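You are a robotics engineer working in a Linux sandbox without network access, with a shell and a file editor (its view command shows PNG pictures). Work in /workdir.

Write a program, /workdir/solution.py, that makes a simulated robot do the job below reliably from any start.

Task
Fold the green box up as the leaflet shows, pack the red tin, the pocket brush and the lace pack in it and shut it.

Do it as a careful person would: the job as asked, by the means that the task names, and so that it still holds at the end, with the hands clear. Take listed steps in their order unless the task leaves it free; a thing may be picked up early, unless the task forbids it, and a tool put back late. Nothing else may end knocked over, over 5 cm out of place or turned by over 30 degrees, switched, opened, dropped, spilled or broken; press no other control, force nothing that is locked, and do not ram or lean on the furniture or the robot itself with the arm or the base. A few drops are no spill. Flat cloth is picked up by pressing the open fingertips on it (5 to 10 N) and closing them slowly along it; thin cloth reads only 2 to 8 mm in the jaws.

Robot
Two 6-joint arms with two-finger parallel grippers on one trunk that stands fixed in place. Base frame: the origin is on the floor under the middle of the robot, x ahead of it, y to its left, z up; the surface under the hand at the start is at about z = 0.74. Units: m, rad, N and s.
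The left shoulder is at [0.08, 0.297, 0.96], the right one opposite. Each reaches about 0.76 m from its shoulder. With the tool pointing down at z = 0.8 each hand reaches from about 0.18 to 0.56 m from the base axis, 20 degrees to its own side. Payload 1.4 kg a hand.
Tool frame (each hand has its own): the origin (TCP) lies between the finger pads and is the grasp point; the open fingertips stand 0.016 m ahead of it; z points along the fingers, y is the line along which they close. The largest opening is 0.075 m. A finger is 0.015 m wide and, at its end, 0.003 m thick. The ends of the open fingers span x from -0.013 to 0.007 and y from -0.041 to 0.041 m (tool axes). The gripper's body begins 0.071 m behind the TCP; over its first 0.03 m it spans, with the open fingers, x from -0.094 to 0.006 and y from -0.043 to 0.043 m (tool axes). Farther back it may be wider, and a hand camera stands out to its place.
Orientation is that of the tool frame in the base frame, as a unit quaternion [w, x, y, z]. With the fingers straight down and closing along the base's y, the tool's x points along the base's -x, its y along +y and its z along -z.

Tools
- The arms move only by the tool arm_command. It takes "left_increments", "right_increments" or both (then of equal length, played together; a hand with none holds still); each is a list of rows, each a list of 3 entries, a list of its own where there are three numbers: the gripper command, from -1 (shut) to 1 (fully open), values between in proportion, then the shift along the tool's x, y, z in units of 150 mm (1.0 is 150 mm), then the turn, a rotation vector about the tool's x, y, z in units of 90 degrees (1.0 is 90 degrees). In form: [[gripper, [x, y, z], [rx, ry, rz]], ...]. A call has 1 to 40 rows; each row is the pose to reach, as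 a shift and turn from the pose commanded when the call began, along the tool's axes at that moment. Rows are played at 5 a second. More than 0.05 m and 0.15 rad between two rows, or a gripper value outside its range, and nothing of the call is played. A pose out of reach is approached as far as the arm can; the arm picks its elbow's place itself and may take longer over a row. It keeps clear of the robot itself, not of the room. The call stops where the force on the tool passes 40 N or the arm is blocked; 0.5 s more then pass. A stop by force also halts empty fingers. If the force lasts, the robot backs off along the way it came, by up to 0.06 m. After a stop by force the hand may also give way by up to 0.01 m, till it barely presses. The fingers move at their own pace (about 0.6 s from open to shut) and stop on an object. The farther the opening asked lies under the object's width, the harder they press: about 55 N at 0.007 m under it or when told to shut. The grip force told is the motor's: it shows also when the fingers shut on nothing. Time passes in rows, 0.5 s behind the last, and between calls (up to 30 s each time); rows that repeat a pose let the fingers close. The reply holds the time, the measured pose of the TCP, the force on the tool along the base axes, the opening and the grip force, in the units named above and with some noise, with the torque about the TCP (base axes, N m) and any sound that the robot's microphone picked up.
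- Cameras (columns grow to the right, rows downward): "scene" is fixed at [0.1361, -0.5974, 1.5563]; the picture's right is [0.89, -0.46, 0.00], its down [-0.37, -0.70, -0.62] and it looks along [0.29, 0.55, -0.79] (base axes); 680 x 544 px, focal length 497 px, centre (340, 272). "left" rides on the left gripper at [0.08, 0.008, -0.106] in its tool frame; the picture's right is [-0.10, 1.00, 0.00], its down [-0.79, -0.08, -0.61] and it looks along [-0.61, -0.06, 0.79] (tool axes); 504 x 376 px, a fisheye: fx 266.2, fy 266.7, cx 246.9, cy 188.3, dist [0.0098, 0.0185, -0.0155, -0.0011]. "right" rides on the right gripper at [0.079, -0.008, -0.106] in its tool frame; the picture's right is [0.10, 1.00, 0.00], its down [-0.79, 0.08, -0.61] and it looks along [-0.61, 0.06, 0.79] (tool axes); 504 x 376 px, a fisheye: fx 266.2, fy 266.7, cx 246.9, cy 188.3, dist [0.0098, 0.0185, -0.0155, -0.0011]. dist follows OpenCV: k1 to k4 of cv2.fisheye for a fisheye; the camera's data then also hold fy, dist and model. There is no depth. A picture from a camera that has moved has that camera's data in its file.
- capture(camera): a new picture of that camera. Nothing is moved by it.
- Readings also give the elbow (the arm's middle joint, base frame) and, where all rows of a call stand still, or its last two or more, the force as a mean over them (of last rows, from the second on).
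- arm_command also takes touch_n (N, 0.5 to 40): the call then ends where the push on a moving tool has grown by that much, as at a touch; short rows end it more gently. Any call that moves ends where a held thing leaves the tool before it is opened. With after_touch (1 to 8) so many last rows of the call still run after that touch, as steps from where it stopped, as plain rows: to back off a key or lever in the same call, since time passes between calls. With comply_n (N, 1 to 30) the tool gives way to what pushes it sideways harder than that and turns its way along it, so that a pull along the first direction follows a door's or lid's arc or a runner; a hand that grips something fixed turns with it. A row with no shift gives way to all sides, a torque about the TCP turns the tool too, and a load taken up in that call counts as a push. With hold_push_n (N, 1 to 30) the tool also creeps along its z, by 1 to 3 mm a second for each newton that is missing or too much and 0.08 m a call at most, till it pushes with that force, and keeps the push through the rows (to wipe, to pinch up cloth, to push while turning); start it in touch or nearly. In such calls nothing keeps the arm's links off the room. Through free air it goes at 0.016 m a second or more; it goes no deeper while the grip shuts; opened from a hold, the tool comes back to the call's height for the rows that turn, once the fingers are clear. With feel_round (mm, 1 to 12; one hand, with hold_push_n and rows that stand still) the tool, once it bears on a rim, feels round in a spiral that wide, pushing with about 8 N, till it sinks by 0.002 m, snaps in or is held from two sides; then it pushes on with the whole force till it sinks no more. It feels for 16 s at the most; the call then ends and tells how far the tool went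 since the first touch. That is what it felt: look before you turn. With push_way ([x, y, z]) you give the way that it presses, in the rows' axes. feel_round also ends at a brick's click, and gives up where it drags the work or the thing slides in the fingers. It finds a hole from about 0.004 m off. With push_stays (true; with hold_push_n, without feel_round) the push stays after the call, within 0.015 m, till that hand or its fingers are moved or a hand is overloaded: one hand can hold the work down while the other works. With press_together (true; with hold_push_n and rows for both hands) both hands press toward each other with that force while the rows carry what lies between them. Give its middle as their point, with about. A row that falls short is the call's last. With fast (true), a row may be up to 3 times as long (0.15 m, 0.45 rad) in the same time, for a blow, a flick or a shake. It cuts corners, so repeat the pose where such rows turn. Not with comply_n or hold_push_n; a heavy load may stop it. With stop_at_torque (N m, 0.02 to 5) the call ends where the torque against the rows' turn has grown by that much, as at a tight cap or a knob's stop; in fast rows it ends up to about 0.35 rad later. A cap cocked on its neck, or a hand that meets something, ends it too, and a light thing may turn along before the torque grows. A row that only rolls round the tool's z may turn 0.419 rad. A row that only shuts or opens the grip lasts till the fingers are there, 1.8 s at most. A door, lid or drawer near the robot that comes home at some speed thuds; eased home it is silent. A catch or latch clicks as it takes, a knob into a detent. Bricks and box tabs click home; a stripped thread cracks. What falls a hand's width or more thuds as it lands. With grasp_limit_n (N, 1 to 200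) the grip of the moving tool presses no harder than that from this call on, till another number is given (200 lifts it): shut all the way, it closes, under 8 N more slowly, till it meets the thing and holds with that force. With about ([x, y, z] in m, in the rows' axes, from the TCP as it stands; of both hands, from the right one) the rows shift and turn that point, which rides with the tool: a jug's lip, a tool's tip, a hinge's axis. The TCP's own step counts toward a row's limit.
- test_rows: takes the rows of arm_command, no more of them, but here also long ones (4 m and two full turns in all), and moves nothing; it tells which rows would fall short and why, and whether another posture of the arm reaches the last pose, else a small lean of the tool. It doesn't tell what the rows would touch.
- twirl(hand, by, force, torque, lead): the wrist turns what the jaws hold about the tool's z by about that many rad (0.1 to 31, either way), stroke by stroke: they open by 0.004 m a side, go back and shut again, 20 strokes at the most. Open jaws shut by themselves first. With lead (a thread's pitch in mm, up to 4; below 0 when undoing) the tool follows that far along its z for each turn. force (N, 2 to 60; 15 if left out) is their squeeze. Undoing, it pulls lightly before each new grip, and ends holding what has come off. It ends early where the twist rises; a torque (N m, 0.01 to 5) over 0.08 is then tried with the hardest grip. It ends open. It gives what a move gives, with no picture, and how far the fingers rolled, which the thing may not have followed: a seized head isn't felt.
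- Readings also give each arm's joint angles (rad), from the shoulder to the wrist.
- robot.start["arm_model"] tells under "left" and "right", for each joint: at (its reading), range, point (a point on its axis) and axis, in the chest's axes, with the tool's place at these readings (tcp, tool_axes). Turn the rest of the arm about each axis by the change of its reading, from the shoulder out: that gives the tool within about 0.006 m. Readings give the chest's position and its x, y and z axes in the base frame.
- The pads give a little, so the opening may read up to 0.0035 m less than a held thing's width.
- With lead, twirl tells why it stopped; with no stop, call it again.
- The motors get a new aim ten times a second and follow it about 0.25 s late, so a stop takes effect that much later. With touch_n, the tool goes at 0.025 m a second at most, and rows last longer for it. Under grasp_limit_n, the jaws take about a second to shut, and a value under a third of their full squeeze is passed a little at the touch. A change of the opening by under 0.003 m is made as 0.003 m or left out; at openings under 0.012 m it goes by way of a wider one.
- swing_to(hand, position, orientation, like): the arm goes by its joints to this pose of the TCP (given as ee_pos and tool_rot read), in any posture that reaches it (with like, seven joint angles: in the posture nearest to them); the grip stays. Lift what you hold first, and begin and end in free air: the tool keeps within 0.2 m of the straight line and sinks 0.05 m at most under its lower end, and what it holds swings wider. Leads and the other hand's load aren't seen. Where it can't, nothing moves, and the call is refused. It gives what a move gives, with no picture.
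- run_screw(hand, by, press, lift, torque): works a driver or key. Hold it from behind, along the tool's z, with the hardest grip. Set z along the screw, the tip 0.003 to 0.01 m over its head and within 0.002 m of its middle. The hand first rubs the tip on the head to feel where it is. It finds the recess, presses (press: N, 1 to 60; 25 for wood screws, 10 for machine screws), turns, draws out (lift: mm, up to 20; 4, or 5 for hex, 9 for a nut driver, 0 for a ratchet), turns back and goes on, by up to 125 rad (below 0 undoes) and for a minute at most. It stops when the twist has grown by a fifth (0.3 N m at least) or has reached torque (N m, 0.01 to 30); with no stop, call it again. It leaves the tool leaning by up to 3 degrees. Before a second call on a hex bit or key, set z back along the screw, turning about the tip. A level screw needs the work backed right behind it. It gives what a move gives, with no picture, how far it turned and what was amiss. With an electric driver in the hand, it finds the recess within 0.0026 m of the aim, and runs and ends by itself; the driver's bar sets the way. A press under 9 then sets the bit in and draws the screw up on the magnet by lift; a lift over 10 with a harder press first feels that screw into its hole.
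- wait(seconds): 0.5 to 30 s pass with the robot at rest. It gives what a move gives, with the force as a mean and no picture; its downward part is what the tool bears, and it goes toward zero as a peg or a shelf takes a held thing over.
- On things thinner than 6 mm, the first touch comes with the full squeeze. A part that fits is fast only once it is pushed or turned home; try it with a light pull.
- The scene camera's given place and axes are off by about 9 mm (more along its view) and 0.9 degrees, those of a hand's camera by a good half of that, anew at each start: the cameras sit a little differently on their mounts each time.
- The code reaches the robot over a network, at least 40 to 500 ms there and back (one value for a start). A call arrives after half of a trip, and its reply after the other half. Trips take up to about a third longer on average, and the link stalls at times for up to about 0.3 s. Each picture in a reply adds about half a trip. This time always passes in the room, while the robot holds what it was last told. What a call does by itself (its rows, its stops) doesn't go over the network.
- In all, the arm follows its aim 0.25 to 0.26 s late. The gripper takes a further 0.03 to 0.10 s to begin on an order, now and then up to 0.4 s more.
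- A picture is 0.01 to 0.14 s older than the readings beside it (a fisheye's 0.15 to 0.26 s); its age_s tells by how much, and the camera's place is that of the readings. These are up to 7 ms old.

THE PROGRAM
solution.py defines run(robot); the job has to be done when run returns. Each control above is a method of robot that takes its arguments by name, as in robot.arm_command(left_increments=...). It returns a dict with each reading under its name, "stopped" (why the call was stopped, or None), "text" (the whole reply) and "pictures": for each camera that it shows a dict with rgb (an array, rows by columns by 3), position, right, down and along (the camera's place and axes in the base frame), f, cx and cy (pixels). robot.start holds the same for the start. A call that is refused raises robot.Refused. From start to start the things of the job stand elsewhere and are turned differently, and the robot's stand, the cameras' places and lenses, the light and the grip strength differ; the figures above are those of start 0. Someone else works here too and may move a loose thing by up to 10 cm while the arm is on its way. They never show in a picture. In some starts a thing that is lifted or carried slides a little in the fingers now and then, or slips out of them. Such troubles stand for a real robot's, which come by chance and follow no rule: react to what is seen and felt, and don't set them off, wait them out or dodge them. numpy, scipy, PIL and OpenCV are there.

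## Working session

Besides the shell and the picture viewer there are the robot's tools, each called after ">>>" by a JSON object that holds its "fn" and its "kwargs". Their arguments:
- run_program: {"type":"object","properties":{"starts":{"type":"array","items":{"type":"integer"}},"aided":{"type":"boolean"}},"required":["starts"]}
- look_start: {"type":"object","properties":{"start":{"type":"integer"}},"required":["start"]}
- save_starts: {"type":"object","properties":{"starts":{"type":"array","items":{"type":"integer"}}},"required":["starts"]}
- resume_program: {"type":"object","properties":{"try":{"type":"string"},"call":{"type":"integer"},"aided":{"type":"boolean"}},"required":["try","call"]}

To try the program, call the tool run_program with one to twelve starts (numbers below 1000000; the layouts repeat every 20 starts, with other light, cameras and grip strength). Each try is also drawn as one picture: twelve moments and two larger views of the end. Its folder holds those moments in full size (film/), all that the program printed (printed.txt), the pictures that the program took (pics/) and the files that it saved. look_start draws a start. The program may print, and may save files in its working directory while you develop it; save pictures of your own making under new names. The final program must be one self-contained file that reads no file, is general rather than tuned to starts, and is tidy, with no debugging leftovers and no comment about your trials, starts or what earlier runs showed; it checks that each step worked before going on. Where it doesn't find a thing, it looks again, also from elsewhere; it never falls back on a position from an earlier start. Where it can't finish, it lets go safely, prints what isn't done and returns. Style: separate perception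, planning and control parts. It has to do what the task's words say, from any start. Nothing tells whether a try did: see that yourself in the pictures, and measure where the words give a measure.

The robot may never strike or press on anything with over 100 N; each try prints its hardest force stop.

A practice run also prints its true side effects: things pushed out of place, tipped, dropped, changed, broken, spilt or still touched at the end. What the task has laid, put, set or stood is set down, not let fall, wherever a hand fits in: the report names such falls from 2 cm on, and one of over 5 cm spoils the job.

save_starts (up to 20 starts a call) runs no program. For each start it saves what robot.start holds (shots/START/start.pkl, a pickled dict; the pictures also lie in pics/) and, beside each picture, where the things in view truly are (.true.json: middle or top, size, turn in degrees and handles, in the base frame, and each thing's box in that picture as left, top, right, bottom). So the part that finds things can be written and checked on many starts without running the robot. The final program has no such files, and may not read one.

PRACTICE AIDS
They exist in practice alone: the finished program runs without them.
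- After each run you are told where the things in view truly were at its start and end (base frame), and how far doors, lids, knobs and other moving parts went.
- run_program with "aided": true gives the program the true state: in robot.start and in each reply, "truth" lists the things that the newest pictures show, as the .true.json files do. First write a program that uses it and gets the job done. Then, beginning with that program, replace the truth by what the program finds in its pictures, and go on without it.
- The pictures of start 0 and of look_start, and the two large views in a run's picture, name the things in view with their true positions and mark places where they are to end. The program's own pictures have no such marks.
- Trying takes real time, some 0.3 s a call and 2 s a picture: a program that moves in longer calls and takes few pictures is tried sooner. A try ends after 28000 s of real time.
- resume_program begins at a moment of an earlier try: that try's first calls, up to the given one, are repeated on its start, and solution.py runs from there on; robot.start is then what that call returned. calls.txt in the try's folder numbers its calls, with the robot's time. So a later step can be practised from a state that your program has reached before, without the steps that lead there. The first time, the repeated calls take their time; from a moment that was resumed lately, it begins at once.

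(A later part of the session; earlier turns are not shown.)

```bash
cd /workdir; for d in runs/118_*; do echo $d $(cat $d/printed.txt | head -3); done; python3 dev/end.py runs/118_*; sed -n 1,165p src/i_job.py
```

```text
runs/118_start240
runs/118_start242
runs/118_start243
runs/118_start246
runs/118_start247
runs/118_start249
runs/118_start250
runs/118_start253
runs/118_start254 Stopped: the flat box cannot be made out. Not done: finding the box, sides up, ears in, front wall, flap and wings, back wall, packing, shutting.
runs/118_start256
runs/118_start257
runs/118_start259
# =============================================================================
# The job
# =============================================================================

# Where the box is best worked on (x, y, yaw) with its lid to the right; turned or mirrored if the lid lies to the left.
WALL_STATION, FRONT_STATION, LID_STATION = (0.378, -0.215, 195), (0.37, -0.08, 170), (0.39, -0.10, 178)
GOODS_SPOTS = [np.array([x, y, TABLE_Z])
               for x, y in ((0.5, 0.25), (0.33, 0.35), (0.35, 0.1), (0.6, 0.05), (0.45, -0.4))]
BOX_SPOTS = [np.array([x, y, TABLE_Z]) for x, y in ((0.42, -0.4), (0.45, -0.15), (0.42, 0.15))]
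# What a lid that was nearly shut and a front wall that was nearly rolled spring back to.
SPRUNG = {"lid": [{"back": 50, "lid": 42}],
          "front": [{"front": 51, "rim": rim, "inner": inner} for rim, inner in ((1, 17), (45, 38), (38, 70))]}
COMFORT = 0.5  # a plan worth less than this is a reason to slide the box to a better place
SLANT_SHORTFALL = 8 * MM  # a slanted hand comes down short of an item by this times the sine of its slant


class Job:
    def __init__(self, robot):
        self.arms = Arms(robot)
        self.cameras, self.planner = Cameras(self.arms), Planner(self.arms)
        self.parked = {hand: parking(hand, robot.start["pictures"]["scene"]["position"]) for hand in HANDS}
        self.station, self.board, self.locked, self.doubted, self.slips = WALL_STATION, None, [], Pose(), 0

    @property
    def box(self):
        return self.planner.box

    # ----- moving about

    def go(self, hand, way, margin=0.015):
        for _ in range(3):
            if not self.arms.travel(hand, self.planner.transit(hand, way, margin)):
                return
        raise Failure("the %s hand's way is blocked" % hand)

    def park(self, *hands):
        for hand in hands:
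            if np.linalg.norm(self.arms.pose(hand).p - self.parked[hand].p) > 0.04:
                self.go(hand, Way(self.parked[hand], MAX_GAP))

    def look_from(self, hand, target, bearing, **stance):
        way = self.planner.viewpoint(hand, target, bearing, **stance)
        if way is None:
            return []
        self.park(other(hand))
        return [] if self.arms.travel(hand, self.planner.transit(hand, way, 0.028)) else [self.cameras.look(hand)]

    def look_at(self, spot, aside=0.0):
        hand = nearer_hand(spot)
        return self.look_from(hand, spot, bearing_of(spot - ARM_BASE[hand]) + aside)

    # ----- finding things

    def survey(self):
        """Finds the blank, calibrates both arms and the scene camera on it, and maps what stands near."""
        first = [self.cameras.view(name, picture) for name, picture in self.arms.robot.start["pictures"].items()]
        self.planner.set_box(search_blank(first) or Box(Pose()))
        if not any(self.measure_blank(earlier) for earlier in (first, [], [])) and self.cameras.scene is None:
            raise Failure("the flat box cannot be made out")
        self.check_board()

    def find_blank(self, scene, earlier):
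        """A coarse pose of the blank from the scene picture, or if need be from the hands' pictures too."""
        blank = search_blank([scene]) or search_blank([scene] + earlier)
        return blank or search_blank([scene] + [view for spot in BOX_SPOTS for view in self.look_at(spot)])

    def overview(self):
        self.park(*HANDS)
        return self.cameras.look("scene")

    def measure_blank(self, earlier):
        """One round of the survey. Returns False if the blank was not seen well or did not lie still."""
        self.cameras.scene = None
        scene = self.overview()
        blank = self.find_blank(scene, earlier)
        if blank is None:
            return False
        self.planner.set_box(blank)
        self.map_table(earlier + [scene])
        views = [view for hand in HANDS for view in self.circle(hand)]
        again = self.overview()
        self.cameras.learn_tints(views + [scene, again])
        calibrated = calibrate(views, blank)
        if calibrated is None:
            return False
        self.arms.recalibrate(calibrated[0])
        self.planner.set_box(calibrated[1])
        self.cameras.scene = Fit([scene], self.box, 1e-5, reaches=(24, 16, 10, 6, 4, 3)).views[0].pose
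        for view in views + [scene]:
            self.cameras.place(view)
        self.map_table([scene] + views)
        return not stirred(scene, again)

    def circle(self, hand):
        """Pictures of the blank in many postures of one arm."""
        base, views = ARM_BASE[hand], []
        spots = sorted((self.box.at(0, y, 0) for y in (-110, 0, 130, 220)),
                       key=lambda spot: np.linalg.norm(spot - base))
        for k, (roll, lean, pitch, distance) in enumerate(((-80, -15, 0, 0.27), (-70, 12, 15, 0.22), (0, 20, 20, 0.3),
                                                           (5, -15, 0, 0.23), (75, -20, 10, 0.3), (80, 15, 0, 0.24))):
            for spot in spots[k % 3::-1]:
                seen = self.look_from(hand, spot, bearing_of(spot - base) + roll, lean=lean, pitch=pitch,
                                      distance=distance)
                views += seen
                if seen:
                    break
        return views

    def map_table(self, views):
        self.map_board(views)
        leaflet = find_leaflet(views)
        if leaflet:
            middle = leaflet @ Pose((0.045, 0, LEAFLET[1] / 2 - 0.03))
            self.planner.slabs["leaflet"] = Slab(middle, (0.1, *(LEAFLET + [0.02, 0.08])))

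    def map_board(self, views):
        board = find_board(views)
        if board:
            self.board = board
            self.planner.slabs["board"] = Slab(board.shifted(-UP * BOARD[2] / 2), BOARD + [0, BOARD_LABEL, 0])
            self.planner.slabs["goods"] = Slab(board.shifted(UP * 0.011), (0.095, 0.25, 0.022))
        return board

    def check_board(self):
        """Takes a near look at the goods' board, searching the table for it if need be."""
        for spot in ([self.board.p] if self.board else []) + GOODS_SPOTS:
            views = self.look_at(spot, -25)
            if self.map_board(views):
                self.map_board(views + self.look_at(self.board.p, 25))
                return
        raise Failure("the goods are nowhere to be seen")

    def observe(self, hand, worked, *outcomes):
        """Looks at the box from two sides, and from more if need be, until its model fits the pictures.

        If it may have been moved or have sprung open, a first look is taken before the hand moves.
        """
        guesses, views, fit = [*outcomes, self.box], [], None
        sprung = [self.box.folded(folds) for folds in SPRUNG.get(worked[0], ())]
        if sprung or not outcomes:
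            glances = [self.cameras.look(eye) for eye in (hand, "scene")]
            guesses.insert(0, track(glances, guesses + sprung, worked, self.locked).box)
        self.planner.set_box(*guesses)
        ahead = wrap(2 * self.box.pose.yaw()) / 2
        nearer = math.copysign(70, wrap(self.arms.pose(hand).yaw() + 180 - ahead))
        for eye, aside in itertools.product((hand, other(hand)), (nearer, -nearer, 0)):
            along = self.box.pose.inverse()(self.box.crease(worked[0]).p)[1] / MM
            seen = self.look_from(eye, self.box.at(0, 0.85 * along, 20) + turn(UP, ahead)[:, 0] * 0.035, ahead + aside)
            views += seen + ([self.cameras.look("scene")] if seen and not views else [])
            if seen and len(views) > 2:
                fit = track(views, guesses + sprung, worked, self.locked)
                sure = fit.doubt.get(worked[0], 0) < 2 and max(fit.doubt.values(), default=0) < 6
                if fit.sound and (sure or len(views) > 4):
                    break
                self.planner.set_box(fit.box, *guesses)
        if not fit or not fit.sound:
            raise Failure("the box cannot be made out")
        self.planner.set_box(fit.box)

    def drift(self, hand):
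        """The small shift from the model to the box as a hand sees it from close by, or None if it has been moved."""
        loose = {name: 1.5 for name in HINGES if abs(self.box.angles[name]) > 8}
        views, tool = [self.cameras.look(hand)], self.arms.pose(hand)
        near = Fit(views, self.box, 0.004, loose, (12, 8, 5, 3))
        far = Fit(views, self.box, 0.008, loose, (22, 16, 12, 8, 5, 3))
```

View /tmp/m.png

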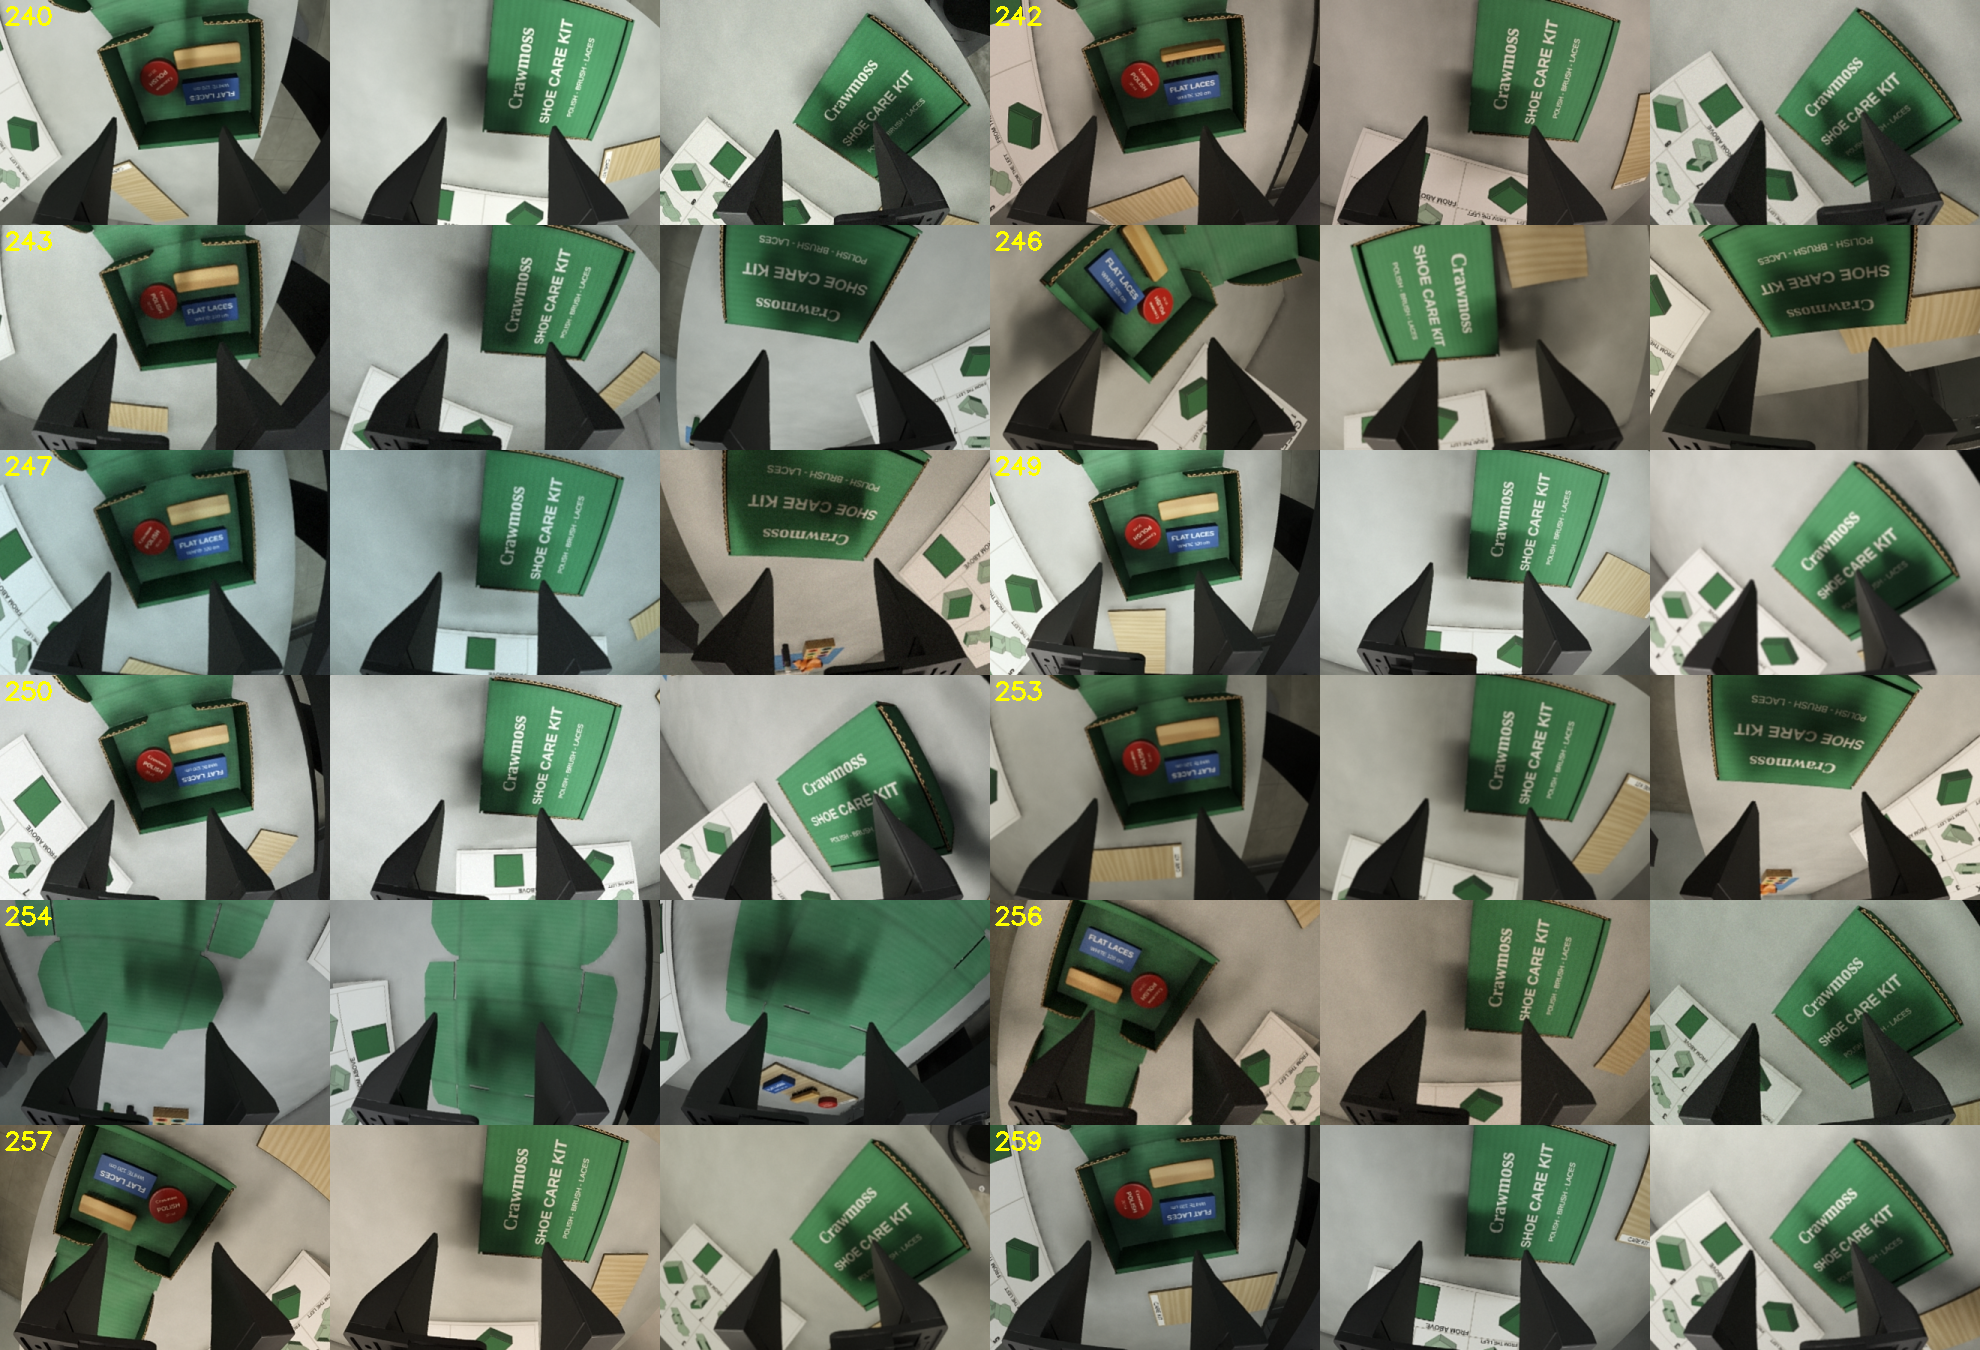

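View /workdir/runs/118_start254/film.png

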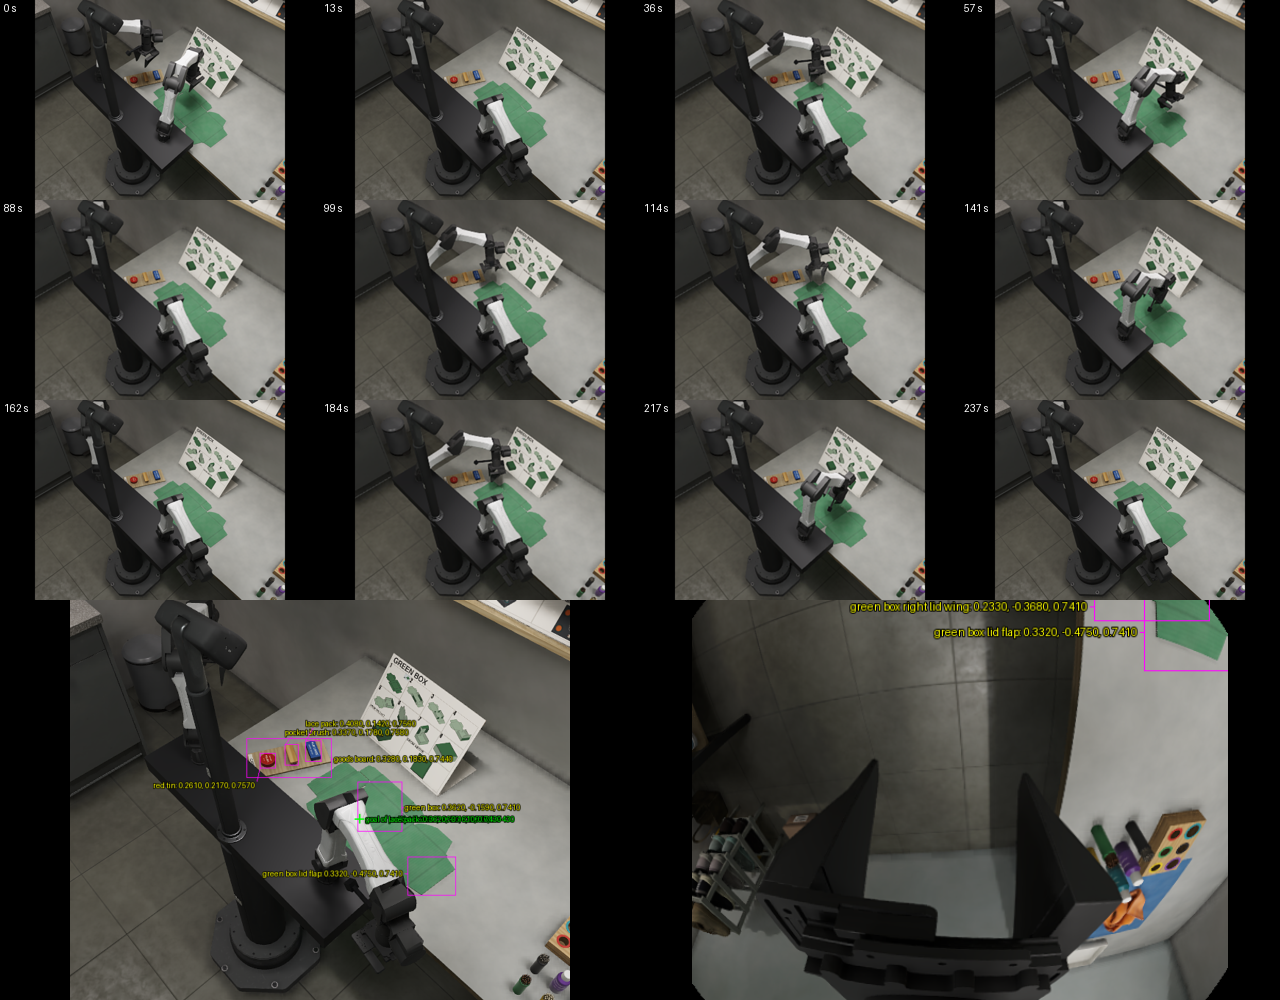

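```bash
cd /workdir && sed -n 1,330p src/d_vision.py
```

```text
# =============================================================================
# Perception
# =============================================================================

FINGERTIP_MARKS = np.array([[6.4, -39, 16], [6.4, 39, 16]]) * MM


class View:
    """One picture with its lens and the best known pose of its camera."""

    def __init__(self, picture, name, tint=None):
        self.name, self.rgb = name, np.asarray(picture["rgb"])
        u, _, vt = np.linalg.svd(np.column_stack([picture["right"], picture["down"], picture["along"]]))
        self.given = self.pose = Pose(picture["position"], u @ vt)
        self.focal = np.array([picture["f"], picture.get("fy", picture["f"])], float)
        self.centre = np.array([picture["cx"], picture["cy"]], float)
        self.lens = np.array(picture["dist"], float) if picture.get("model") == "fisheye" else None
        self.doubt = (0.02, 0.08)
        self.read = None
        self.blocked = np.zeros(self.rgb.shape[:2], np.float32)
        self.balance(self.table_tint() if tint is None else tint)

    def balance(self, tint):
        """Takes a colour cast out of the picture."""
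        self.tint, self.colour = tint, (self.rgb / tint).astype(np.float32)
        r, g, b = self.colour.transpose(2, 0, 1)
        self.green = cv2.GaussianBlur(np.minimum(g - r, 2 * (g - b)) / (g + r + 14), (0, 0), 0.7)
        self.bright = cv2.GaussianBlur(np.ascontiguousarray(g), (0, 0), 0.6)

    def table_tint(self):
        """The colour in which the grey table shows."""
        pixels = self.project(grid((0.27, 0.6), (-0.55, 0.3), 0.01, TABLE_Z))
        colours = sample(self.rgb.astype(np.float32), pixels[self.shows(pixels)]) + 1
        tints = colours / colours[:, 1:2]
        tints = tints[(colours[:, 1] > 60) & (tints[:, 0] > 0.86) & (tints[:, 2] > 0.72)]
        return np.median(tints, axis=0) if len(tints) > 30 else np.ones(3)

    def stretch(self, angle):
        a2 = angle * angle
        return 1 + a2 * (self.lens[0] + a2 * (self.lens[1] + a2 * (self.lens[2] + a2 * self.lens[3])))

    def project(self, points, pose=None):
        pose = pose or self.pose
        q = (np.asarray(points, float) - pose.p) @ pose.R
        if self.lens is None:
            return q[..., :2] / np.maximum(q[..., 2:], 1e-3) * self.focal + self.centre
        r = np.linalg.norm(q[..., :2], axis=-1) + 1e-12
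        angle = np.minimum(np.arctan2(r, q[..., 2]), 1.5)
        return q[..., :2] * (angle * self.stretch(angle) / r)[..., None] * self.focal + self.centre

    def rays(self, pixels):
        m = (np.asarray(pixels, float) - self.centre) / self.focal
        r = np.linalg.norm(m, axis=-1) + 1e-12
        angle = np.arctan(r) if self.lens is None else np.minimum(r, 1.5)
        for _ in range(0 if self.lens is None else 5):
            angle = np.minimum(r / self.stretch(angle), 1.5)
        return np.concatenate([m * (np.sin(angle) / r)[..., None], np.cos(angle)[..., None]], -1) @ self.pose.R.T

    def block(self, centres, radii, own=False):
        """Marks the parts of the picture that some balls hide."""
        if own:
            kept = np.r_[:FINGER_COUNT + 15]
            centres, radii = centres[kept], radii[kept] + np.where(kept < FINGER_COUNT, 2 * MM, 5 * MM)
        ring = np.radians(np.arange(0, 360, 30))
        ring = np.outer(np.cos(ring), self.pose.R[:, 0]) + np.outer(np.sin(ring), self.pose.R[:, 1])
        rims = self.project(centres[:, None] + ring * radii[:, None, None]).astype(np.int32)
        ahead = (centres - self.pose.p) @ self.pose.R[:, 2] > radii
        half = FINGER_COUNT // 2
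        groups = [np.r_[:half], np.r_[half:2 * half], np.r_[2 * half:2 * half + 12]]
        groups += [np.r_[k - 1, k] for k in range(2 * half + 13, len(centres)) if k != 2 * half + 18]
        for group in groups:
            if ahead[group].any():
                cv2.fillConvexPoly(self.blocked, cv2.convexHull(rims[group[ahead[group]]].reshape(-1, 2)), 1.0)

    def block_slab(self, slab):
        """Marks the parts of the picture that the upper quarter of a level slab hides."""
        height, width = self.blocked.shape
        rays = self.rays(grid((1.5, width), (1.5, height), 4, 0)[..., :2]).transpose(1, 0, 2)
        eye = self.pose.p - slab.pose.p
        for level in (0.5, 1.0):
            hits = eye + rays * (level * slab.half[2] - eye[2]) / np.minimum(rays[..., 2:], -1e-3)
            hidden = np.all(abs(hits[..., :2]) < slab.half[:2], -1) & (eye[2] > level * slab.half[2])
            self.blocked = np.maximum(self.blocked, cv2.resize(hidden.astype(np.float32), (width, height)))

    def shows(self, pixels, border=4):
        height, width = self.blocked.shape
        inside = np.all((pixels > border) & (pixels < np.array([width, height]) - 1 - border), -1)
        if self.lens is not None:
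            inside &= np.linalg.norm((pixels - self.centre) / self.focal, axis=-1) < 1.06
        return inside & (sample(self.blocked, pixels) < 0.5)


def grid(xs, ys, step, z):
    x, y = np.meshgrid(np.arange(*xs, step), np.arange(*ys, step), indexing="ij")
    return np.stack([x, y, np.full(x.shape, z)], -1)


def sample(image, pixels):
    flat = np.asarray(pixels, np.float32).reshape(-1, 2)
    if not len(flat):
        return np.zeros(pixels.shape[:-1] + image.shape[2:], image.dtype)
    grid = np.resize(flat, (-(-len(flat) // 1024), 1024, 2))
    values = cv2.remap(image, grid[..., 0], grid[..., 1], cv2.INTER_LINEAR, borderMode=cv2.BORDER_REPLICATE)
    return values.reshape((-1,) + image.shape[2:])[:len(flat)].reshape(pixels.shape[:-1] + image.shape[2:])


def find_fingertips(views):
    """Pixels of the two open fingertips, from pictures of one hand over changing backgrounds."""
    bright = np.percentile([view.bright for view in views], 85, axis=0).astype(np.float32)
    tips = []
    for u, v in np.round(views[0].project(views[0].read(FINGERTIP_MARKS), views[0].given)).astype(int):
        window = cv2.resize(bright[v - 35:v + 45, u - 45:u + 45], None, fx=4, fy=4, interpolation=cv2.INTER_CUBIC)
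        dark = window < 0.55 * np.percentile(window, 5) + 0.45 * np.median(window[:80])
        _, labels, stats, _ = cv2.connectedComponentsWithStats(dark.astype(np.uint8))
        finger = labels == 1 + stats[1:, cv2.CC_STAT_AREA].argmax()
        top = np.flatnonzero(finger.sum(1) >= 8)[0]
        tips.append([(np.flatnonzero(finger[top + 8]).mean() + 0.5) / 4 - 45.5 + u, top / 4 - 35.5 + v])
    return np.array(tips)


class Outline:
    """Points on the box's edges in one view, matched to what the picture shows.

    Against the room an edge is a step from green to something else; against the box a cut edge is a brown line.
    """

    def __init__(self, view, box, reach):
        frames, parts = box.frames(), []
        for k, (name, frame) in enumerate(frames.items()):
            xyz, out = EDGES[name]
            eye = frame.inverse()(view.pose.p)
            facing, side = np.sum((eye - xyz) * out, 1) / np.sum((eye - xyz) ** 2, 1), UP * np.sign(eye[2])
            rim = xyz + np.outer(np.where((facing > 0) & (out @ frame.R[2] < 0.5), -0.5 * MM, 1.5 * MM), side)
            parts.append((np.full(len(xyz), k), rim, xyz, frame(rim), frame(xyz),
                          CUT[name] * facing * CARD * view.focal[0],
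                          (out + np.outer(np.where(facing > 0, -0.1, 0.1), side)) @ frame.R.T,
                          out[:, [1, 0, 2]] * [-1, 1, 0] @ frame.R.T))
        panel, rim, middle, rims, middles, cut_width, outward, along = map(np.concatenate, zip(*parts))
        pixels = view.project(rims)
        tangent = view.project(rims + along * MM) - pixels
        normal = tangent[:, ::-1] * [1, -1] / (np.linalg.norm(tangent, axis=1)[:, None] + 1e-9)
        normal *= np.where(np.sum(normal * (view.project(rims + outward * MM) - pixels), 1) < 0, -1, 1)[:, None]

        def depth(chosen, aside):
            return cast(frames, view.pose.p, view.rays(pixels[chosen] + normal[chosen] * aside))[0]

        steps = np.flatnonzero(view.shows(pixels))
        lines = steps[(cut_width[steps] > 1.2) & (middles[steps, 2] > TABLE_Z + 9 * MM)]
        for aside in (1.5, 4.0, 7.0):
            steps = steps[np.isinf(depth(steps, aside)) & view.shows(pixels[steps] + normal[steps] * aside)]
        lines = np.setdiff1d(lines, steps)
        steps = steps[abs(depth(steps, -4.0) - np.linalg.norm(rims[steps] - view.pose.p, axis=1)) < 0.025]
        pixels[lines] = view.project(middles[lines])
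        for aside in (-4.0, 0.0, 4.0):
            behind = depth(lines, aside) - np.linalg.norm(middles[lines] - view.pose.p, axis=1)
            lines = lines[np.isfinite(behind) & (behind > (-8 if aside else -0.8) * MM)]
        kept = np.r_[steps, lines]
        found, shift = np.hstack([self.find_steps(view, pixels[steps], normal[steps], reach),
                                  self.find_lines(view, pixels[lines], normal[lines], reach)])
        found = found > 0
        self.view, self.expected, self.panel = view, len(kept), panel[kept[found]]
        self.local, self.normal = np.vstack([rim[steps], middle[lines]])[found], normal[kept[found]]
        self.target = pixels[kept[found]] + self.normal * shift[found, None]

    @staticmethod
    def find_steps(view, pixels, normal, reach):
        """The step from green to anything else that lies nearest along each normal."""
        steps = np.arange(-reach - 3, reach + 3.1, 0.5)
        green, rows = sample(view.green, pixels[:, None] + normal[:, None] * steps[:, None]), np.arange(len(pixels))
        drop = np.where((green[:, :-6] > 0.12) & (green[:, 6:] < 0.1), green[:, :-6] - green[:, 6:], 0)
        drop *= np.exp(-0.5 * (steps[3:-3] / reach) ** 2)
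        best = drop.argmax(1)
        window = best[:, None] + np.arange(6)
        weight = np.maximum(green[:, :-1] - green[:, 1:], 0)[rows[:, None], window] ** 2 + 1e-12
        shift = np.sum(weight * (steps[window] + 0.25), 1) / weight.sum(1) + 0.4
        edge = pixels + normal * shift[:, None]
        contrast = np.log((sample(view.bright, edge + normal * 3.5) + 7) / (sample(view.bright, edge - normal * 3) + 7))
        return (drop[rows, best] > 0.08) & (contrast > -0.55) & view.shows(edge + normal * 2), shift + 0.55 * contrast

    @staticmethod
    def find_lines(view, pixels, normal, reach):
        """The thin line between green faces that lies nearest along each normal."""
        steps = np.arange(-reach - 4, reach + 4.1, 0.5)
        green, rows = sample(view.green, pixels[:, None] + normal[:, None] * steps[:, None]), np.arange(len(pixels))
        flanks = np.minimum(np.minimum(green[:, :-16], green[:, 16:]), 0.17)
        dip = np.where(flanks > 0.07, flanks - green[:, 8:-8], 0) * np.exp(-0.5 * (steps[8:-8] / reach) ** 2)
        best = dip.argmax(1)
        window = best[:, None] + np.arange(3, 14)
        weight = np.maximum(flanks[rows, best, None] - green[rows[:, None], window], 0) ** 2 + 1e-12
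        return dip[rows, best] > 0.05, np.sum(weight * steps[window], 1) / weight.sum(1)

    def linearise(self, box, free):
        """Pixel errors and their slopes by the box's pose, the free hinges and the camera's pose."""
        frames, view = box.frames(), self.view
        R = np.array([frame.R for frame in frames.values()])[self.panel]
        points = np.einsum("nij,nj->ni", R, self.local) + np.array([frame.p for frame in frames.values()])[self.panel]
        pixels = view.project(points)
        slope = np.column_stack([np.sum((view.project(points + step) - pixels) * self.normal, 1) / 1e-5
                                 for step in np.eye(3) * 1e-5])
        by_box = [slope, np.cross(points - box.pose.p, slope)]
        for name in free:
            moved = np.array([name in hinges_above(other) for other in frames])[self.panel]
            frame, panel = frames[name], PANELS[name]
            by_box.append((np.cross(points - frame(panel.pivot), slope) @ frame.R @ panel.axis * moved)[:, None])
        by_camera = -np.hstack([slope, np.cross(points - view.pose.p, slope)])
        return np.sum((pixels - self.target) * self.normal, 1), np.hstack(by_box), by_camera


class Fit:
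    """Adjusts a box (and, a little, the cameras) until its outline lies on the edges in the views."""

    def __init__(self, views, box, slide, hinges=None, reaches=(16, 10, 6, 4, 3), tip=1e-4):
        hinges = hinges or {}
        self.views, self.free = [copy.copy(view) for view in views], list(hinges)
        spread = np.r_[slide, slide, tip / 10, tip, tip, slide * 8, np.radians(list(hinges.values())),
                       np.repeat([view.doubt for view in views], 3)]
        own = 6 + len(hinges)
        x = np.zeros(len(spread))

        def apply():
            self.box = Box(box.pose.nudged(x[:6]), box.angles | {
                name: box.angles[name] + math.degrees(change) for name, change in zip(hinges, x[6:own])})
            for k, view in enumerate(self.views):
                view.pose = views[k].pose.nudged(x[own + 6 * k:own + 6 * k + 6])

        apply()
        for reach in reaches:
            self.outlines = [Outline(view, self.box, reach) for view in self.views]
            noise = max(reach / 5, 0.5)
            for _ in range(3):
                self.information, gradient, self.errors = np.diag(spread ** -2.0), x / spread ** 2, []
                for k, outline in enumerate(self.outlines):
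                    error, by_box, by_camera = outline.linearise(self.box, self.free)
                    slopes = np.zeros((len(error), len(x)))
                    slopes[:, :own], slopes[:, own + 6 * k:own + 6 * k + 6] = by_box, by_camera
                    weighted = slopes.T / (2 * noise * (1 + (error / noise) ** 2)) ** 2
                    self.information += weighted @ slopes
                    gradient += weighted @ error
                    self.errors.append(error)
                x = x - np.linalg.solve(self.information, gradient)
                apply()
        self.covariance = np.linalg.inv(self.information)
        self.doubt = dict(zip(hinges, np.degrees(np.sqrt(np.diag(self.covariance)[6:own]))))
        self.matched = sum(np.sum(abs(error) < 1.5) for error in self.errors)
        self.expected = sum(outline.expected for outline in self.outlines)
        self.share = self.matched / max(self.expected, 20)
        self.sound = self.share > 0.58 and self.matched > 80


def search_box(views, box):
    """The box at the coarse pose, within a hand's breadth of its own, at which it covers the green in the pictures."""
    frames, pose = box.frames(), box.pose
    within, without = (np.vstack([frame(EDGES[name][0][::3] + EDGES[name][1][::3] * out)
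                                  for name, frame in frames.items()])
                       for out in (-7 * MM, 9 * MM))
    shifts = grid((-0.14, 0.141), (-0.14, 0.141), 0.01, 0).reshape(-1, 1, 3)
    best = (-np.inf, pose)
    for yaw in range(-42, 43, 6):
        turned, scores = Pose.hinge(pose.p, UP * math.radians(yaw)), 0
        for view in views:
            free = without[np.isinf(cast(frames, view.pose.p, without - view.pose.p)[0])]
            for points, weight in ((within, 1), (free, -1.5)):
                scores += weight * votes([view], turned(points) + shifts, lambda view: (view.green > 0.1) - 0.5).sum(1)
        best = max(best, (scores.max(), (turned @ pose).shifted(shifts[scores.argmax(), 0])),
                   key=lambda found: found[0])
    return Box(best[1], box.angles)


class Shading:
    """Counts the pixels of a view that speak against a state of the box. Card is green, and dark where it stands."""

    def __init__(self, view, box):
        height, width = view.green.shape
        pixels = grid((0, width), (0, height), 4 if view.name in HANDS else 3, 0)[..., :2].reshape(-1, 2).astype(float)
        pixels = pixels[view.shows(pixels)]
        rays = view.rays(pixels)
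        ranges = (TABLE_Z + 0.03 - view.pose.p[2]) / np.minimum(rays[:, 2:], -1e-3)
        aside = box.pose.inverse()(view.pose.p + rays * ranges)
        near = (np.all(abs(aside[:, :2] - [0, 0.07]) < [0.19, 0.31], 1)
                | (np.linalg.norm(np.cross(box.at(0, 80, 70) - view.pose.p, rays), axis=1) < 0.19))
        self.origin, self.rays = view.pose.p, rays[near]
        green, bright = sample(view.green, pixels[near]) > 0.1, sample(view.bright, pixels[near])
        bright = bright / np.percentile(bright[green], 85) if green.any() else bright
        foreign = ~green * np.clip(bright, 0.1, 1)
        self.costs = green * 1.0, foreign + green * (bright > 0.75) * 0.7, foreign

    def cast(self, frames):
        return cast(frames, self.origin, self.rays)

    def cost(self, frames, rest=(np.inf, 0)):
        """`rest` is what was cast for the other panels."""
        depth, upness = self.cast(frames)
        upness = np.where(depth < rest[0], upness, rest[1])
        room, steep, level = self.costs
        share = np.clip((upness - 0.1) / 0.2, 0, 1)
        return np.where(np.isinf(np.minimum(depth, rest[0])), room, steep + share * (level - steep)).sum()


def search_hinge(shadings, box, name):
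    """The angle of a hinge that suits the pictures best, and by how much it beats the present one."""
    moved = family(name)
    rests = [shading.cast({key: frame for key, frame in box.frames().items() if key not in moved})
             for shading in shadings]
    angles, costs = [box.angles[name], *range(-48 if "ear" in title(name) else 0, 101, 8)], []
    for angle in angles:
        frames = {key: frame for key, frame in box.folded({name: angle}).frames().items() if key in moved}
        costs.append(sum(shading.cost(frames, rest) for shading, rest in zip(shadings, rests)))
    return angles[np.argmin(costs)], costs[0] - min(costs)


def track(views, guesses, worked, fixed):
    """The best fit of the box after some hinges were worked on, starting from guesses and searching where they fail."""
    def fit(box, reaches=(16, 10, 6, 4, 3)):
        loose = {name: 3 for name in HINGES if abs(box.angles[name]) > 8} | dict.fromkeys(worked, 12)
        return Fit(views, box, 0.008, {name: loose[name] for name in loose if name not in fixed}, reaches)

    def better(*rivals):
        serious = [found for found in rivals if found.matched >= 0.6 * max(rival.matched for rival in rivals)]
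        return min(serious, key=lambda found: sum(shading.cost(found.box.frames()) for shading in shadings)
                   - found.matched - 15 * (found is rivals[0]))

    fits = [fit(guess) for guess in guesses]
    if not any(found.sound for found in fits):
        fits += [fit(search_box(views, guess)) for guess in guesses]
    shadings = [Shading(view, max(fits, key=lambda found: found.matched).box) for view in views]
    best = better(*fits)
    for name in HINGES:
        angle, gain = (0, 0) if name in fixed else search_hinge(shadings, best.box, name)
        if gain > (20 if name in worked else 60) and abs(angle - best.box.angles[name]) > 10:
            best = better(best, fit(best.box.folded({name: angle}), (10, 6, 4, 3)))
```

```bash
cd /workdir && ls runs/118_start254 runs/118_start254/pics | head -70 | tr '\n' ' '; cat runs/118_start254/pics/$(ls runs/118_start254/pics | grep right.json | sed -n 3p); echo; head -20 runs/118_start254/calls.txt; cat dev/rp.py | head -60; sed -n 1,60p src/b_arm.py | head -5; grep -n "class Calibration" -A45 src/b_arm.py
```

```text
runs/118_start254: calls.txt film film.png pics printed.txt solution.py  runs/118_start254/pics: 000_left.json 000_left.png 000_right.json 000_right.png 000_scene.json 000_scene.png 005_scene.json 005_scene.png 009_left.json 009_left.png 012_left.json 012_left.png 016_left.json 016_left.png 019_left.json 019_left.png 024_left.json 024_left.png 028_left.json 028_left.png 034_right.json 034_right.png 037_right.json 037_right.png 041_right.json 041_right.png 044_right.json 044_right.png 048_right.json 048_right.png 051_right.json 051_right.png 054_scene.json 054_scene.png 055_scene.json 055_scene.png 059_left.json 059_left.png 062_left.json 062_left.png 066_left.json 066_left.png 069_left.json 069_left.png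 073_left.json 073_left.png 076_left.json 076_left.png 082_right.json 082_right.png 085_right.json 085_right.png 089_right.json 089_right.png 092_right.json 092_right.png 096_right.json 096_right.png 099_right.json 099_right.png 102_scene.json {"position": [0.3073, -0.2483, 0.9377], "right": [0.8398, 0.4468, 0.3085], "down": [0.247, -0.8202, 0.5158], "along": [0.4836, -0.3569, -0.7992], "f": 266.2, "cx": 246.9, "cy": 188.3, "fy": 266.7, "dist": [0.0098, 0.0185, -0.0155, -0.0011], "model": "fisheye", "age_s": 0.24}
1 5.5 s arm_command
2 12.4 s arm_command
3 12.6 s capture
4 22.8 s arm_command
5 23.9 s wait
6 24.1 s capture
7 26.4 s arm_command
8 27.6 s wait
9 27.7 s capture
10 30.7 s arm_command
11 31.8 s wait
12 31.9 s capture
13 34.5 s arm_command
14 35.6 s wait
15 35.8 s capture
16 38.8 s arm_command
17 39.6 s swing_to
18 40.7 s wait
19 40.9 s capture
20 43.2 s arm_command
"""replay pictures of a clean run"""
import glob,json,pickle,re,os,sys
SRC=os.environ.get('SRC','/workdir/src')
exec(''.join(open(f).read() for f in sorted(glob.glob(SRC+'/*.py')))+open('/workdir/dev/harness.py').read())
log=print
class Fake:
    Refused=KeyError
    def __init__(s,k): s.start=pickle.load(open(f'/workdir/shots/{k}/start.pkl','rb'))
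def truth0(k):
    T={}
    for f in glob.glob(f'/workdir/shots/{k}/pics/*.true.json'):
        d=json.load(open(f)); T|={t['name']:t for t in d.get('things',d.get('truth'))}
    return T
class Replay:
    def __init__(s,run):
        s.dir='/workdir/runs/'+run; s.k=int(run.split('start')[1]); s.J=Job(Fake(s.k)); A=s.J.arms; A.reply=dict(A.reply)
        s.first=[s.J.cameras.view(n,p) for n,p in A.robot.start['pictures'].items()]
        s.mount={v.name:v.read.inverse()@v.given for v in s.first if v.name in HANDS}
        s.names=sorted([os.path.basename(f)[:-4] for f in glob.glob(s.dir+'/pics/*.png') if not '/000_' in f],key=lambda n:int(n.split('_')[0]))
    def put(s,h,p): r=s.J.arms.reply; r[h+'_ee_pos']=p.p; r[h+'_tool_rot']=p.quaternion()
    def pic(s,n): return json.load(open(f'{s.dir}/pics/{n}.json'))|{'rgb':cv2.imread(f'{s.dir}/pics/{n}.png')[...,::-1]}
    def view(s,n,parked=False,gap=.075):
        n=n if isinstance(n,str) else next(x for x in s.names if int(x.split('_')[0])==n)
        h=n.split('_')[1]; p=s.pic(n); A=s.J.arms
        if h in HANDS or parked:
            for e in HANDS: s.put(e,A.calibration[e].read((ASIDE if int(s.dir[14:17])<=75 else s.J.parked)[e]))
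        if h in HANDS: s.put(h,View(p,h,np.ones(3)).given@s.mount[h].inverse()); A.reply[h+'_finger_gap']=gap
        return s.J.cameras.view(h,p)
def surveyed(run):
    R=Replay(run); J=R.J; sc=[i for i,n in enumerate(R.names) if 'scene' in n]
    scene=R.view(R.names[sc[0]],True); blank=search_blank([scene]) or search_blank([scene]+R.first)
    views=[R.view(n) for n in R.names[sc[0]+1:sc[1]]]; J.cameras.learn_tints(views+[scene]); R.blank=blank; R.raw=[copy.copy(v) for v in views]
    cal,box=calibrate(views,blank); J.arms.calibration=cal; J.planner.set_box(box); J.cameras.scene=Fit([scene],box,1e-5,reaches=(24,16,10,6,4,3)).views[0].pose
    for v in views+[scene]: J.cameras.place(v)
    R.views,R.scene=views,scene; return R
def mont(ims,cols,w=480,out='/tmp/m.png'):
    ims=[cv2.resize(i,(w,int(w*.76)),interpolation=cv2.INTER_AREA) for i in ims]
    while len(ims)%cols: ims.append(ims[0]*0)
    cv2.imwrite(out,np.vstack([np.hstack(ims[i:i+cols]) for i in range(0,len(ims),cols)]))
# =============================================================================
# Arm model
# =============================================================================

ARM_BASE = {"left": np.array([0.06, 0.3, 0.96]), "right": np.array([0.06, -0.3, 0.96])}
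99:class Calibration:
100-    """Maps what an arm's motors report to where its tool and camera truly are.
101-
102-    The values are six joint offsets, the sag of four joints per N m, the lean of the base and the camera's offset.
103-    """
104-
105-    MEAN = np.r_[np.radians([0, -0.1, 0.2, 0, 0, 0]), np.radians([0.045, 0.06, 0.61, 1.5]), np.radians([0, -0.8]),
106-                 np.zeros(6)]
107-    SPREAD = np.r_[np.radians([1.3, 0.45, 0.45, 2.4, 1.8, 2.0]), np.radians([0.015, 0.04, 0.08, 0.3]),
108-                   np.radians([0.25, 0.35]), [0.0055] * 3, [0.007] * 3]
109-
110-    def __init__(self, hand, values=None):
111-        self.hand = hand
112-        self.values = self.MEAN.copy() if values is None else values
113-        self.lean = Pose.hinge(ARM_BASE[hand], np.r_[self.values[10:12], 0])
114-
115-    def true(self, read, posture=None):
116-        posture = posture or Posture(self.hand, read)
117-        errors = self.values[:6] + np.r_[0, self.values[6:10], 0] * posture.gravity_torques()
118-        return self.lean @ posture.turned(read, errors)
119-
120-    def read(self, true, rounds=3):
121-        read = true
122-        for _ in range(rounds):
123-            read = read.nudged(true.minus(self.true(read)))
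124-        return read
125-
126-    def mount(self, nominal):
127-        return nominal.nudged(self.values[12:])
128-
129-
```

```bash
cd /workdir && sed -n 330,490p src/d_vision.py
```

```text
            best = better(best, fit(best.box.folded({name: angle}), (10, 6, 4, 3)))
    return best


def calibrate(views, blank):
    """Both arms' errors and the blank's pose, from hand pictures of the flat blank; None if too few of them show it."""
    sights, marks = [], []
    for view in views:
        fit = Fit([view], blank, 1e-5, reaches=(40, 30, 24, 16, 10, 6, 4, 3))
        if fit.matched >= 50 and fit.matched > 0.45 * fit.expected:
            noise = fit.covariance[6:, 6:] + np.diag([0.5 * MM] * 3 + [0.002] * 3) ** 2
            sights.append((view, Posture(view.name, view.read), blank.pose.inverse() @ fit.views[0].pose,
                           np.linalg.cholesky(np.linalg.inv(noise)).T))
    for hand in HANDS:
        own = [view for view in views if view.name == hand]
        if sum(sight[0].name == hand for sight in sights) < 3:
            return None
        marks.append((own[0], find_fingertips(own)))

    def unpack(x):
        return ({hand: Calibration(hand, Calibration.MEAN + own * Calibration.SPREAD)
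                 for hand, own in zip(HANDS, x[4:].reshape(2, -1))},
                blank.pose.nudged(np.r_[x[:2] * 0.03, x[2] * 0.3 * MM, 0, 0, x[3] * 0.1]))

    def residuals(x):
        arms, pose = unpack(x)
        out = [x]
        for view, posture, seen, weight in sights:
            arm = arms[view.name]
            camera = arm.true(view.read, posture) @ arm.mount(view.read.inverse() @ view.given)
            out.append(weight @ camera.minus(pose @ seen))
        for view, tips in marks:
            mount = arms[view.name].mount(view.read.inverse() @ view.given)
            out.append((view.project(FINGERTIP_MARKS, mount) - tips).ravel() / 0.5)
        return np.concatenate(out)

    solution = least_squares(residuals, np.zeros(4 + 2 * len(Calibration.MEAN)), max_nfev=6)
    solution = least_squares(residuals, solution.x, loss="soft_l1", f_scale=2.0, max_nfev=6)
    arms, pose = unpack(solution.x)
    return arms, Box(pose)


def stirred(before, after):
    """Whether the card has moved between two pictures from one place."""
    greens = np.array([before.green, after.green]) * (before.blocked + after.blocked < 0.5)
    changed = (greens.max(0) > 0.12) & (greens.min(0) < 0.04)
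    return cv2.erode(changed.astype(np.uint8), None).sum() > 50 + 0.025 * np.sum(greens[0] > 0.12)


def match_shape(ground, evidence, inside, yaws):
    """The place and yaw at which a shape covers the most evidence on a grid, and its mean evidence there."""
    cell, spectrum = ground[1, 0, 0] - ground[0, 0, 0], np.fft.rfft2(evidence)
    offsets = np.stack(np.meshgrid(*[np.fft.fftfreq(size, 1 / (size * cell)) for size in evidence.shape],
                                   indexing="ij"), -1)
    best = (-np.inf, None)
    for yaw in yaws:
        shape = inside(offsets @ turn(UP, yaw)[:2, :2])
        score = np.fft.irfft2(spectrum * np.conj(np.fft.rfft2(shape)), evidence.shape) / np.sum(shape > 0)
        if score.max() > best[0]:
            best = (score.max(), Pose.planar(*ground[np.unravel_index(score.argmax(), score.shape)], yaw))
    return best


def votes(views, ground, judge):
    """What the views that show each point of a grid say about it, added up."""
    total = np.zeros(ground.shape[:-1])
    for view in views:
        pixels = view.project(ground)
        seen = view.shows(pixels) & ((ground - view.pose.p) @ view.pose.R[:, 2] > 0.05)
        total += seen * sample(judge(view).astype(np.float32), pixels)
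    return total


def search_blank(views):
    """A coarse pose of the flat blank, or None."""
    def inside(points):
        near, shape = np.linalg.norm(points, axis=-1) < 0.37, np.zeros(points.shape[:-1])
        shape[near] = np.min([panel.beyond(points[near]) for panel in PANELS.values()], 0) < 2 * MM
        return shape

    ground = grid((-0.36, 1.175), (-0.84, 0.695), 0.006, TABLE_Z)
    evidence = votes(views, ground,
                     lambda view: np.where(view.green > 0.12, 1.0, np.where(view.bright > 70, -0.6, -0.05)))
    score, pose = match_shape(ground, evidence, inside, range(0, 360, 4))
    return Box(pose) if score > 0.5 else None


def find_board(views):
    """The pose of the top of the wooden board on which the goods lie, or None."""
    def coloured(view):
        red, blue = view.colour[..., 0], view.colour[..., 2]
        return np.where((abs(red - blue) > 0.13 * (red + blue + 20)) & (view.green < 0.05), 1.0, -0.7)

    ground = grid((0.0, 1.023), (-0.42, 0.603), 0.004, TABLE_Z + BOARD[2])
    score, pose = match_shape(ground, np.clip(votes(views, ground, coloured), -1, 1),
                              lambda points: np.all(abs(points) < BOARD[:2] / 2 - [0, BOARD_LABEL / 2], -1),
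                              range(0, 180, 3))
    return pose if score > 0.35 else None


def likeness(view, name, on_wood):
    """How well each pixel's colour suits an item, from 0 to 1."""
    red, green, blue = view.colour.transpose(2, 0, 1)
    ruddy, warm = (red - green) / (red + green + 10), (red - blue) / (red + blue + 10)
    grade = {"red tin": (ruddy - 0.17) / 0.08 * (ruddy > 0.62 * warm),
             "pocket brush": (warm - (0.21 if on_wood else 0.1)) / 0.14 * (ruddy < 0.58 * warm) * (ruddy > 0.2 * warm),
             "lace pack": (-warm - 0.06) / 0.1 * (blue > 1.15 * green)}[name]
    return np.clip(grade, 0, 1) * (view.colour.max(2) > 14)


def find_item(view, name, near, box, board, believed=None):
    """The pose of an item within a quarter metre of a point, or None. What is out of sight counts as `believed`."""
    half = GOODS[name] / 2

    def shape(points):
        beyond = np.linalg.norm(points, axis=-1) - half[0] if name == "red tin" else (abs(points) - half[:2]).max(-1)
        return np.clip(-beyond / (5 * MM), -0.7, 1) * (beyond < 12 * MM)

    top = grid(near[0] + np.array([-0.256, 0.255]), near[1] + np.array([-0.256, 0.255]), 2 * MM, TABLE_Z + 2 * half[2])
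    off_board = (abs(board.inverse()(top)) - BOARD / 2)[..., :2].max(-1)
    top[..., 2] += BOARD[2] * (off_board < 5 * MM)
    rays = (top - view.pose.p).reshape(-1, 3)
    lengths = np.linalg.norm(rays, axis=1)
    clear = (cast(box.frames(), view.pose.p, rays)[0] > 1) & ((rays[:, 2] < -0.5 * lengths) | (lengths < 0.26))
    seen = clear.reshape(top.shape[:2]) & view.shows(view.project(top))
    levels = np.array([top, top - UP * 1.2 * half[2]])
    layers = np.where(off_board < 0.05, votes([view], levels, lambda view: likeness(view, name, True)),
                      votes([view], levels, lambda view: likeness(view, name, False)))
    unseen = 0.25 + 0.6 * (shape(believed.inverse()(top)[..., :2]) > 0) if believed else 0.25
    evidence = np.where(seen, 0.5 * layers[0] + 0.5 * layers.min(0), unseen)
    score, pose = match_shape(top, evidence, shape, [0] if name == "red tin" else range(0, 180, 4))
    return pose.shifted(-UP * half[2]) if score > 0.28 else None


def find_leaflet(views):
    """The middle of the leaflet's foot (x into the sheet, z up along it), found by its green figures; or None."""
    columns = (152, 55, -43, -146)
    figures = [(y, z) for y in columns for z in (140, 227)] + [(105, 55), (-93, 46)]
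    gaps = [(y, z) for y in (103, 5, -93) for z in (165, 255)] + [(y, 50) for y in (175, 25, -30, -160)]
    step, across = 6 * MM, np.arange(-110, 111)
    heights = sorted({z for _, z in figures + gaps})
    sheet = np.array([[(0, y * step, z * MM) for y in across] for z in heights])
    planes = [Pose.planar(x, -0.15, TABLE_Z, yaw) @ Pose(R=turn((0, 1, 0), LEAFLET_LEAN))
              for x in np.arange(0.45, 0.85, 0.008) for yaw in range(-36, 37, 4)]
    evidence = votes(views, np.array([plane(sheet) for plane in planes]),
                     lambda view: np.where(view.green > 0.04, 1.0, -1.0))

    def mean(spots):
        return np.mean([np.roll(evidence[:, heights.index(z)], -round(y * MM / step), 1) for y, z in spots], 0)

    scores = (mean(figures) - mean(gaps))[:, 35:-35]
    plane, shift = np.unravel_index(scores.argmax(), scores.shape)
    return planes[plane] @ Pose((0, across[35 + shift] * step, 0)) if scores.max() > 2.0 else None
```

>>> {"fn": "save_starts", "kwargs": {"starts": [254,242]}}

```text
shots/254: start.pkl, pics/000_scene.true.json, pics/000_right.true.json, pics/000_left.true.json
shots/242: start.pkl, pics/000_scene.true.json, pics/000_right.true.json, pics/000_left.true.json
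```

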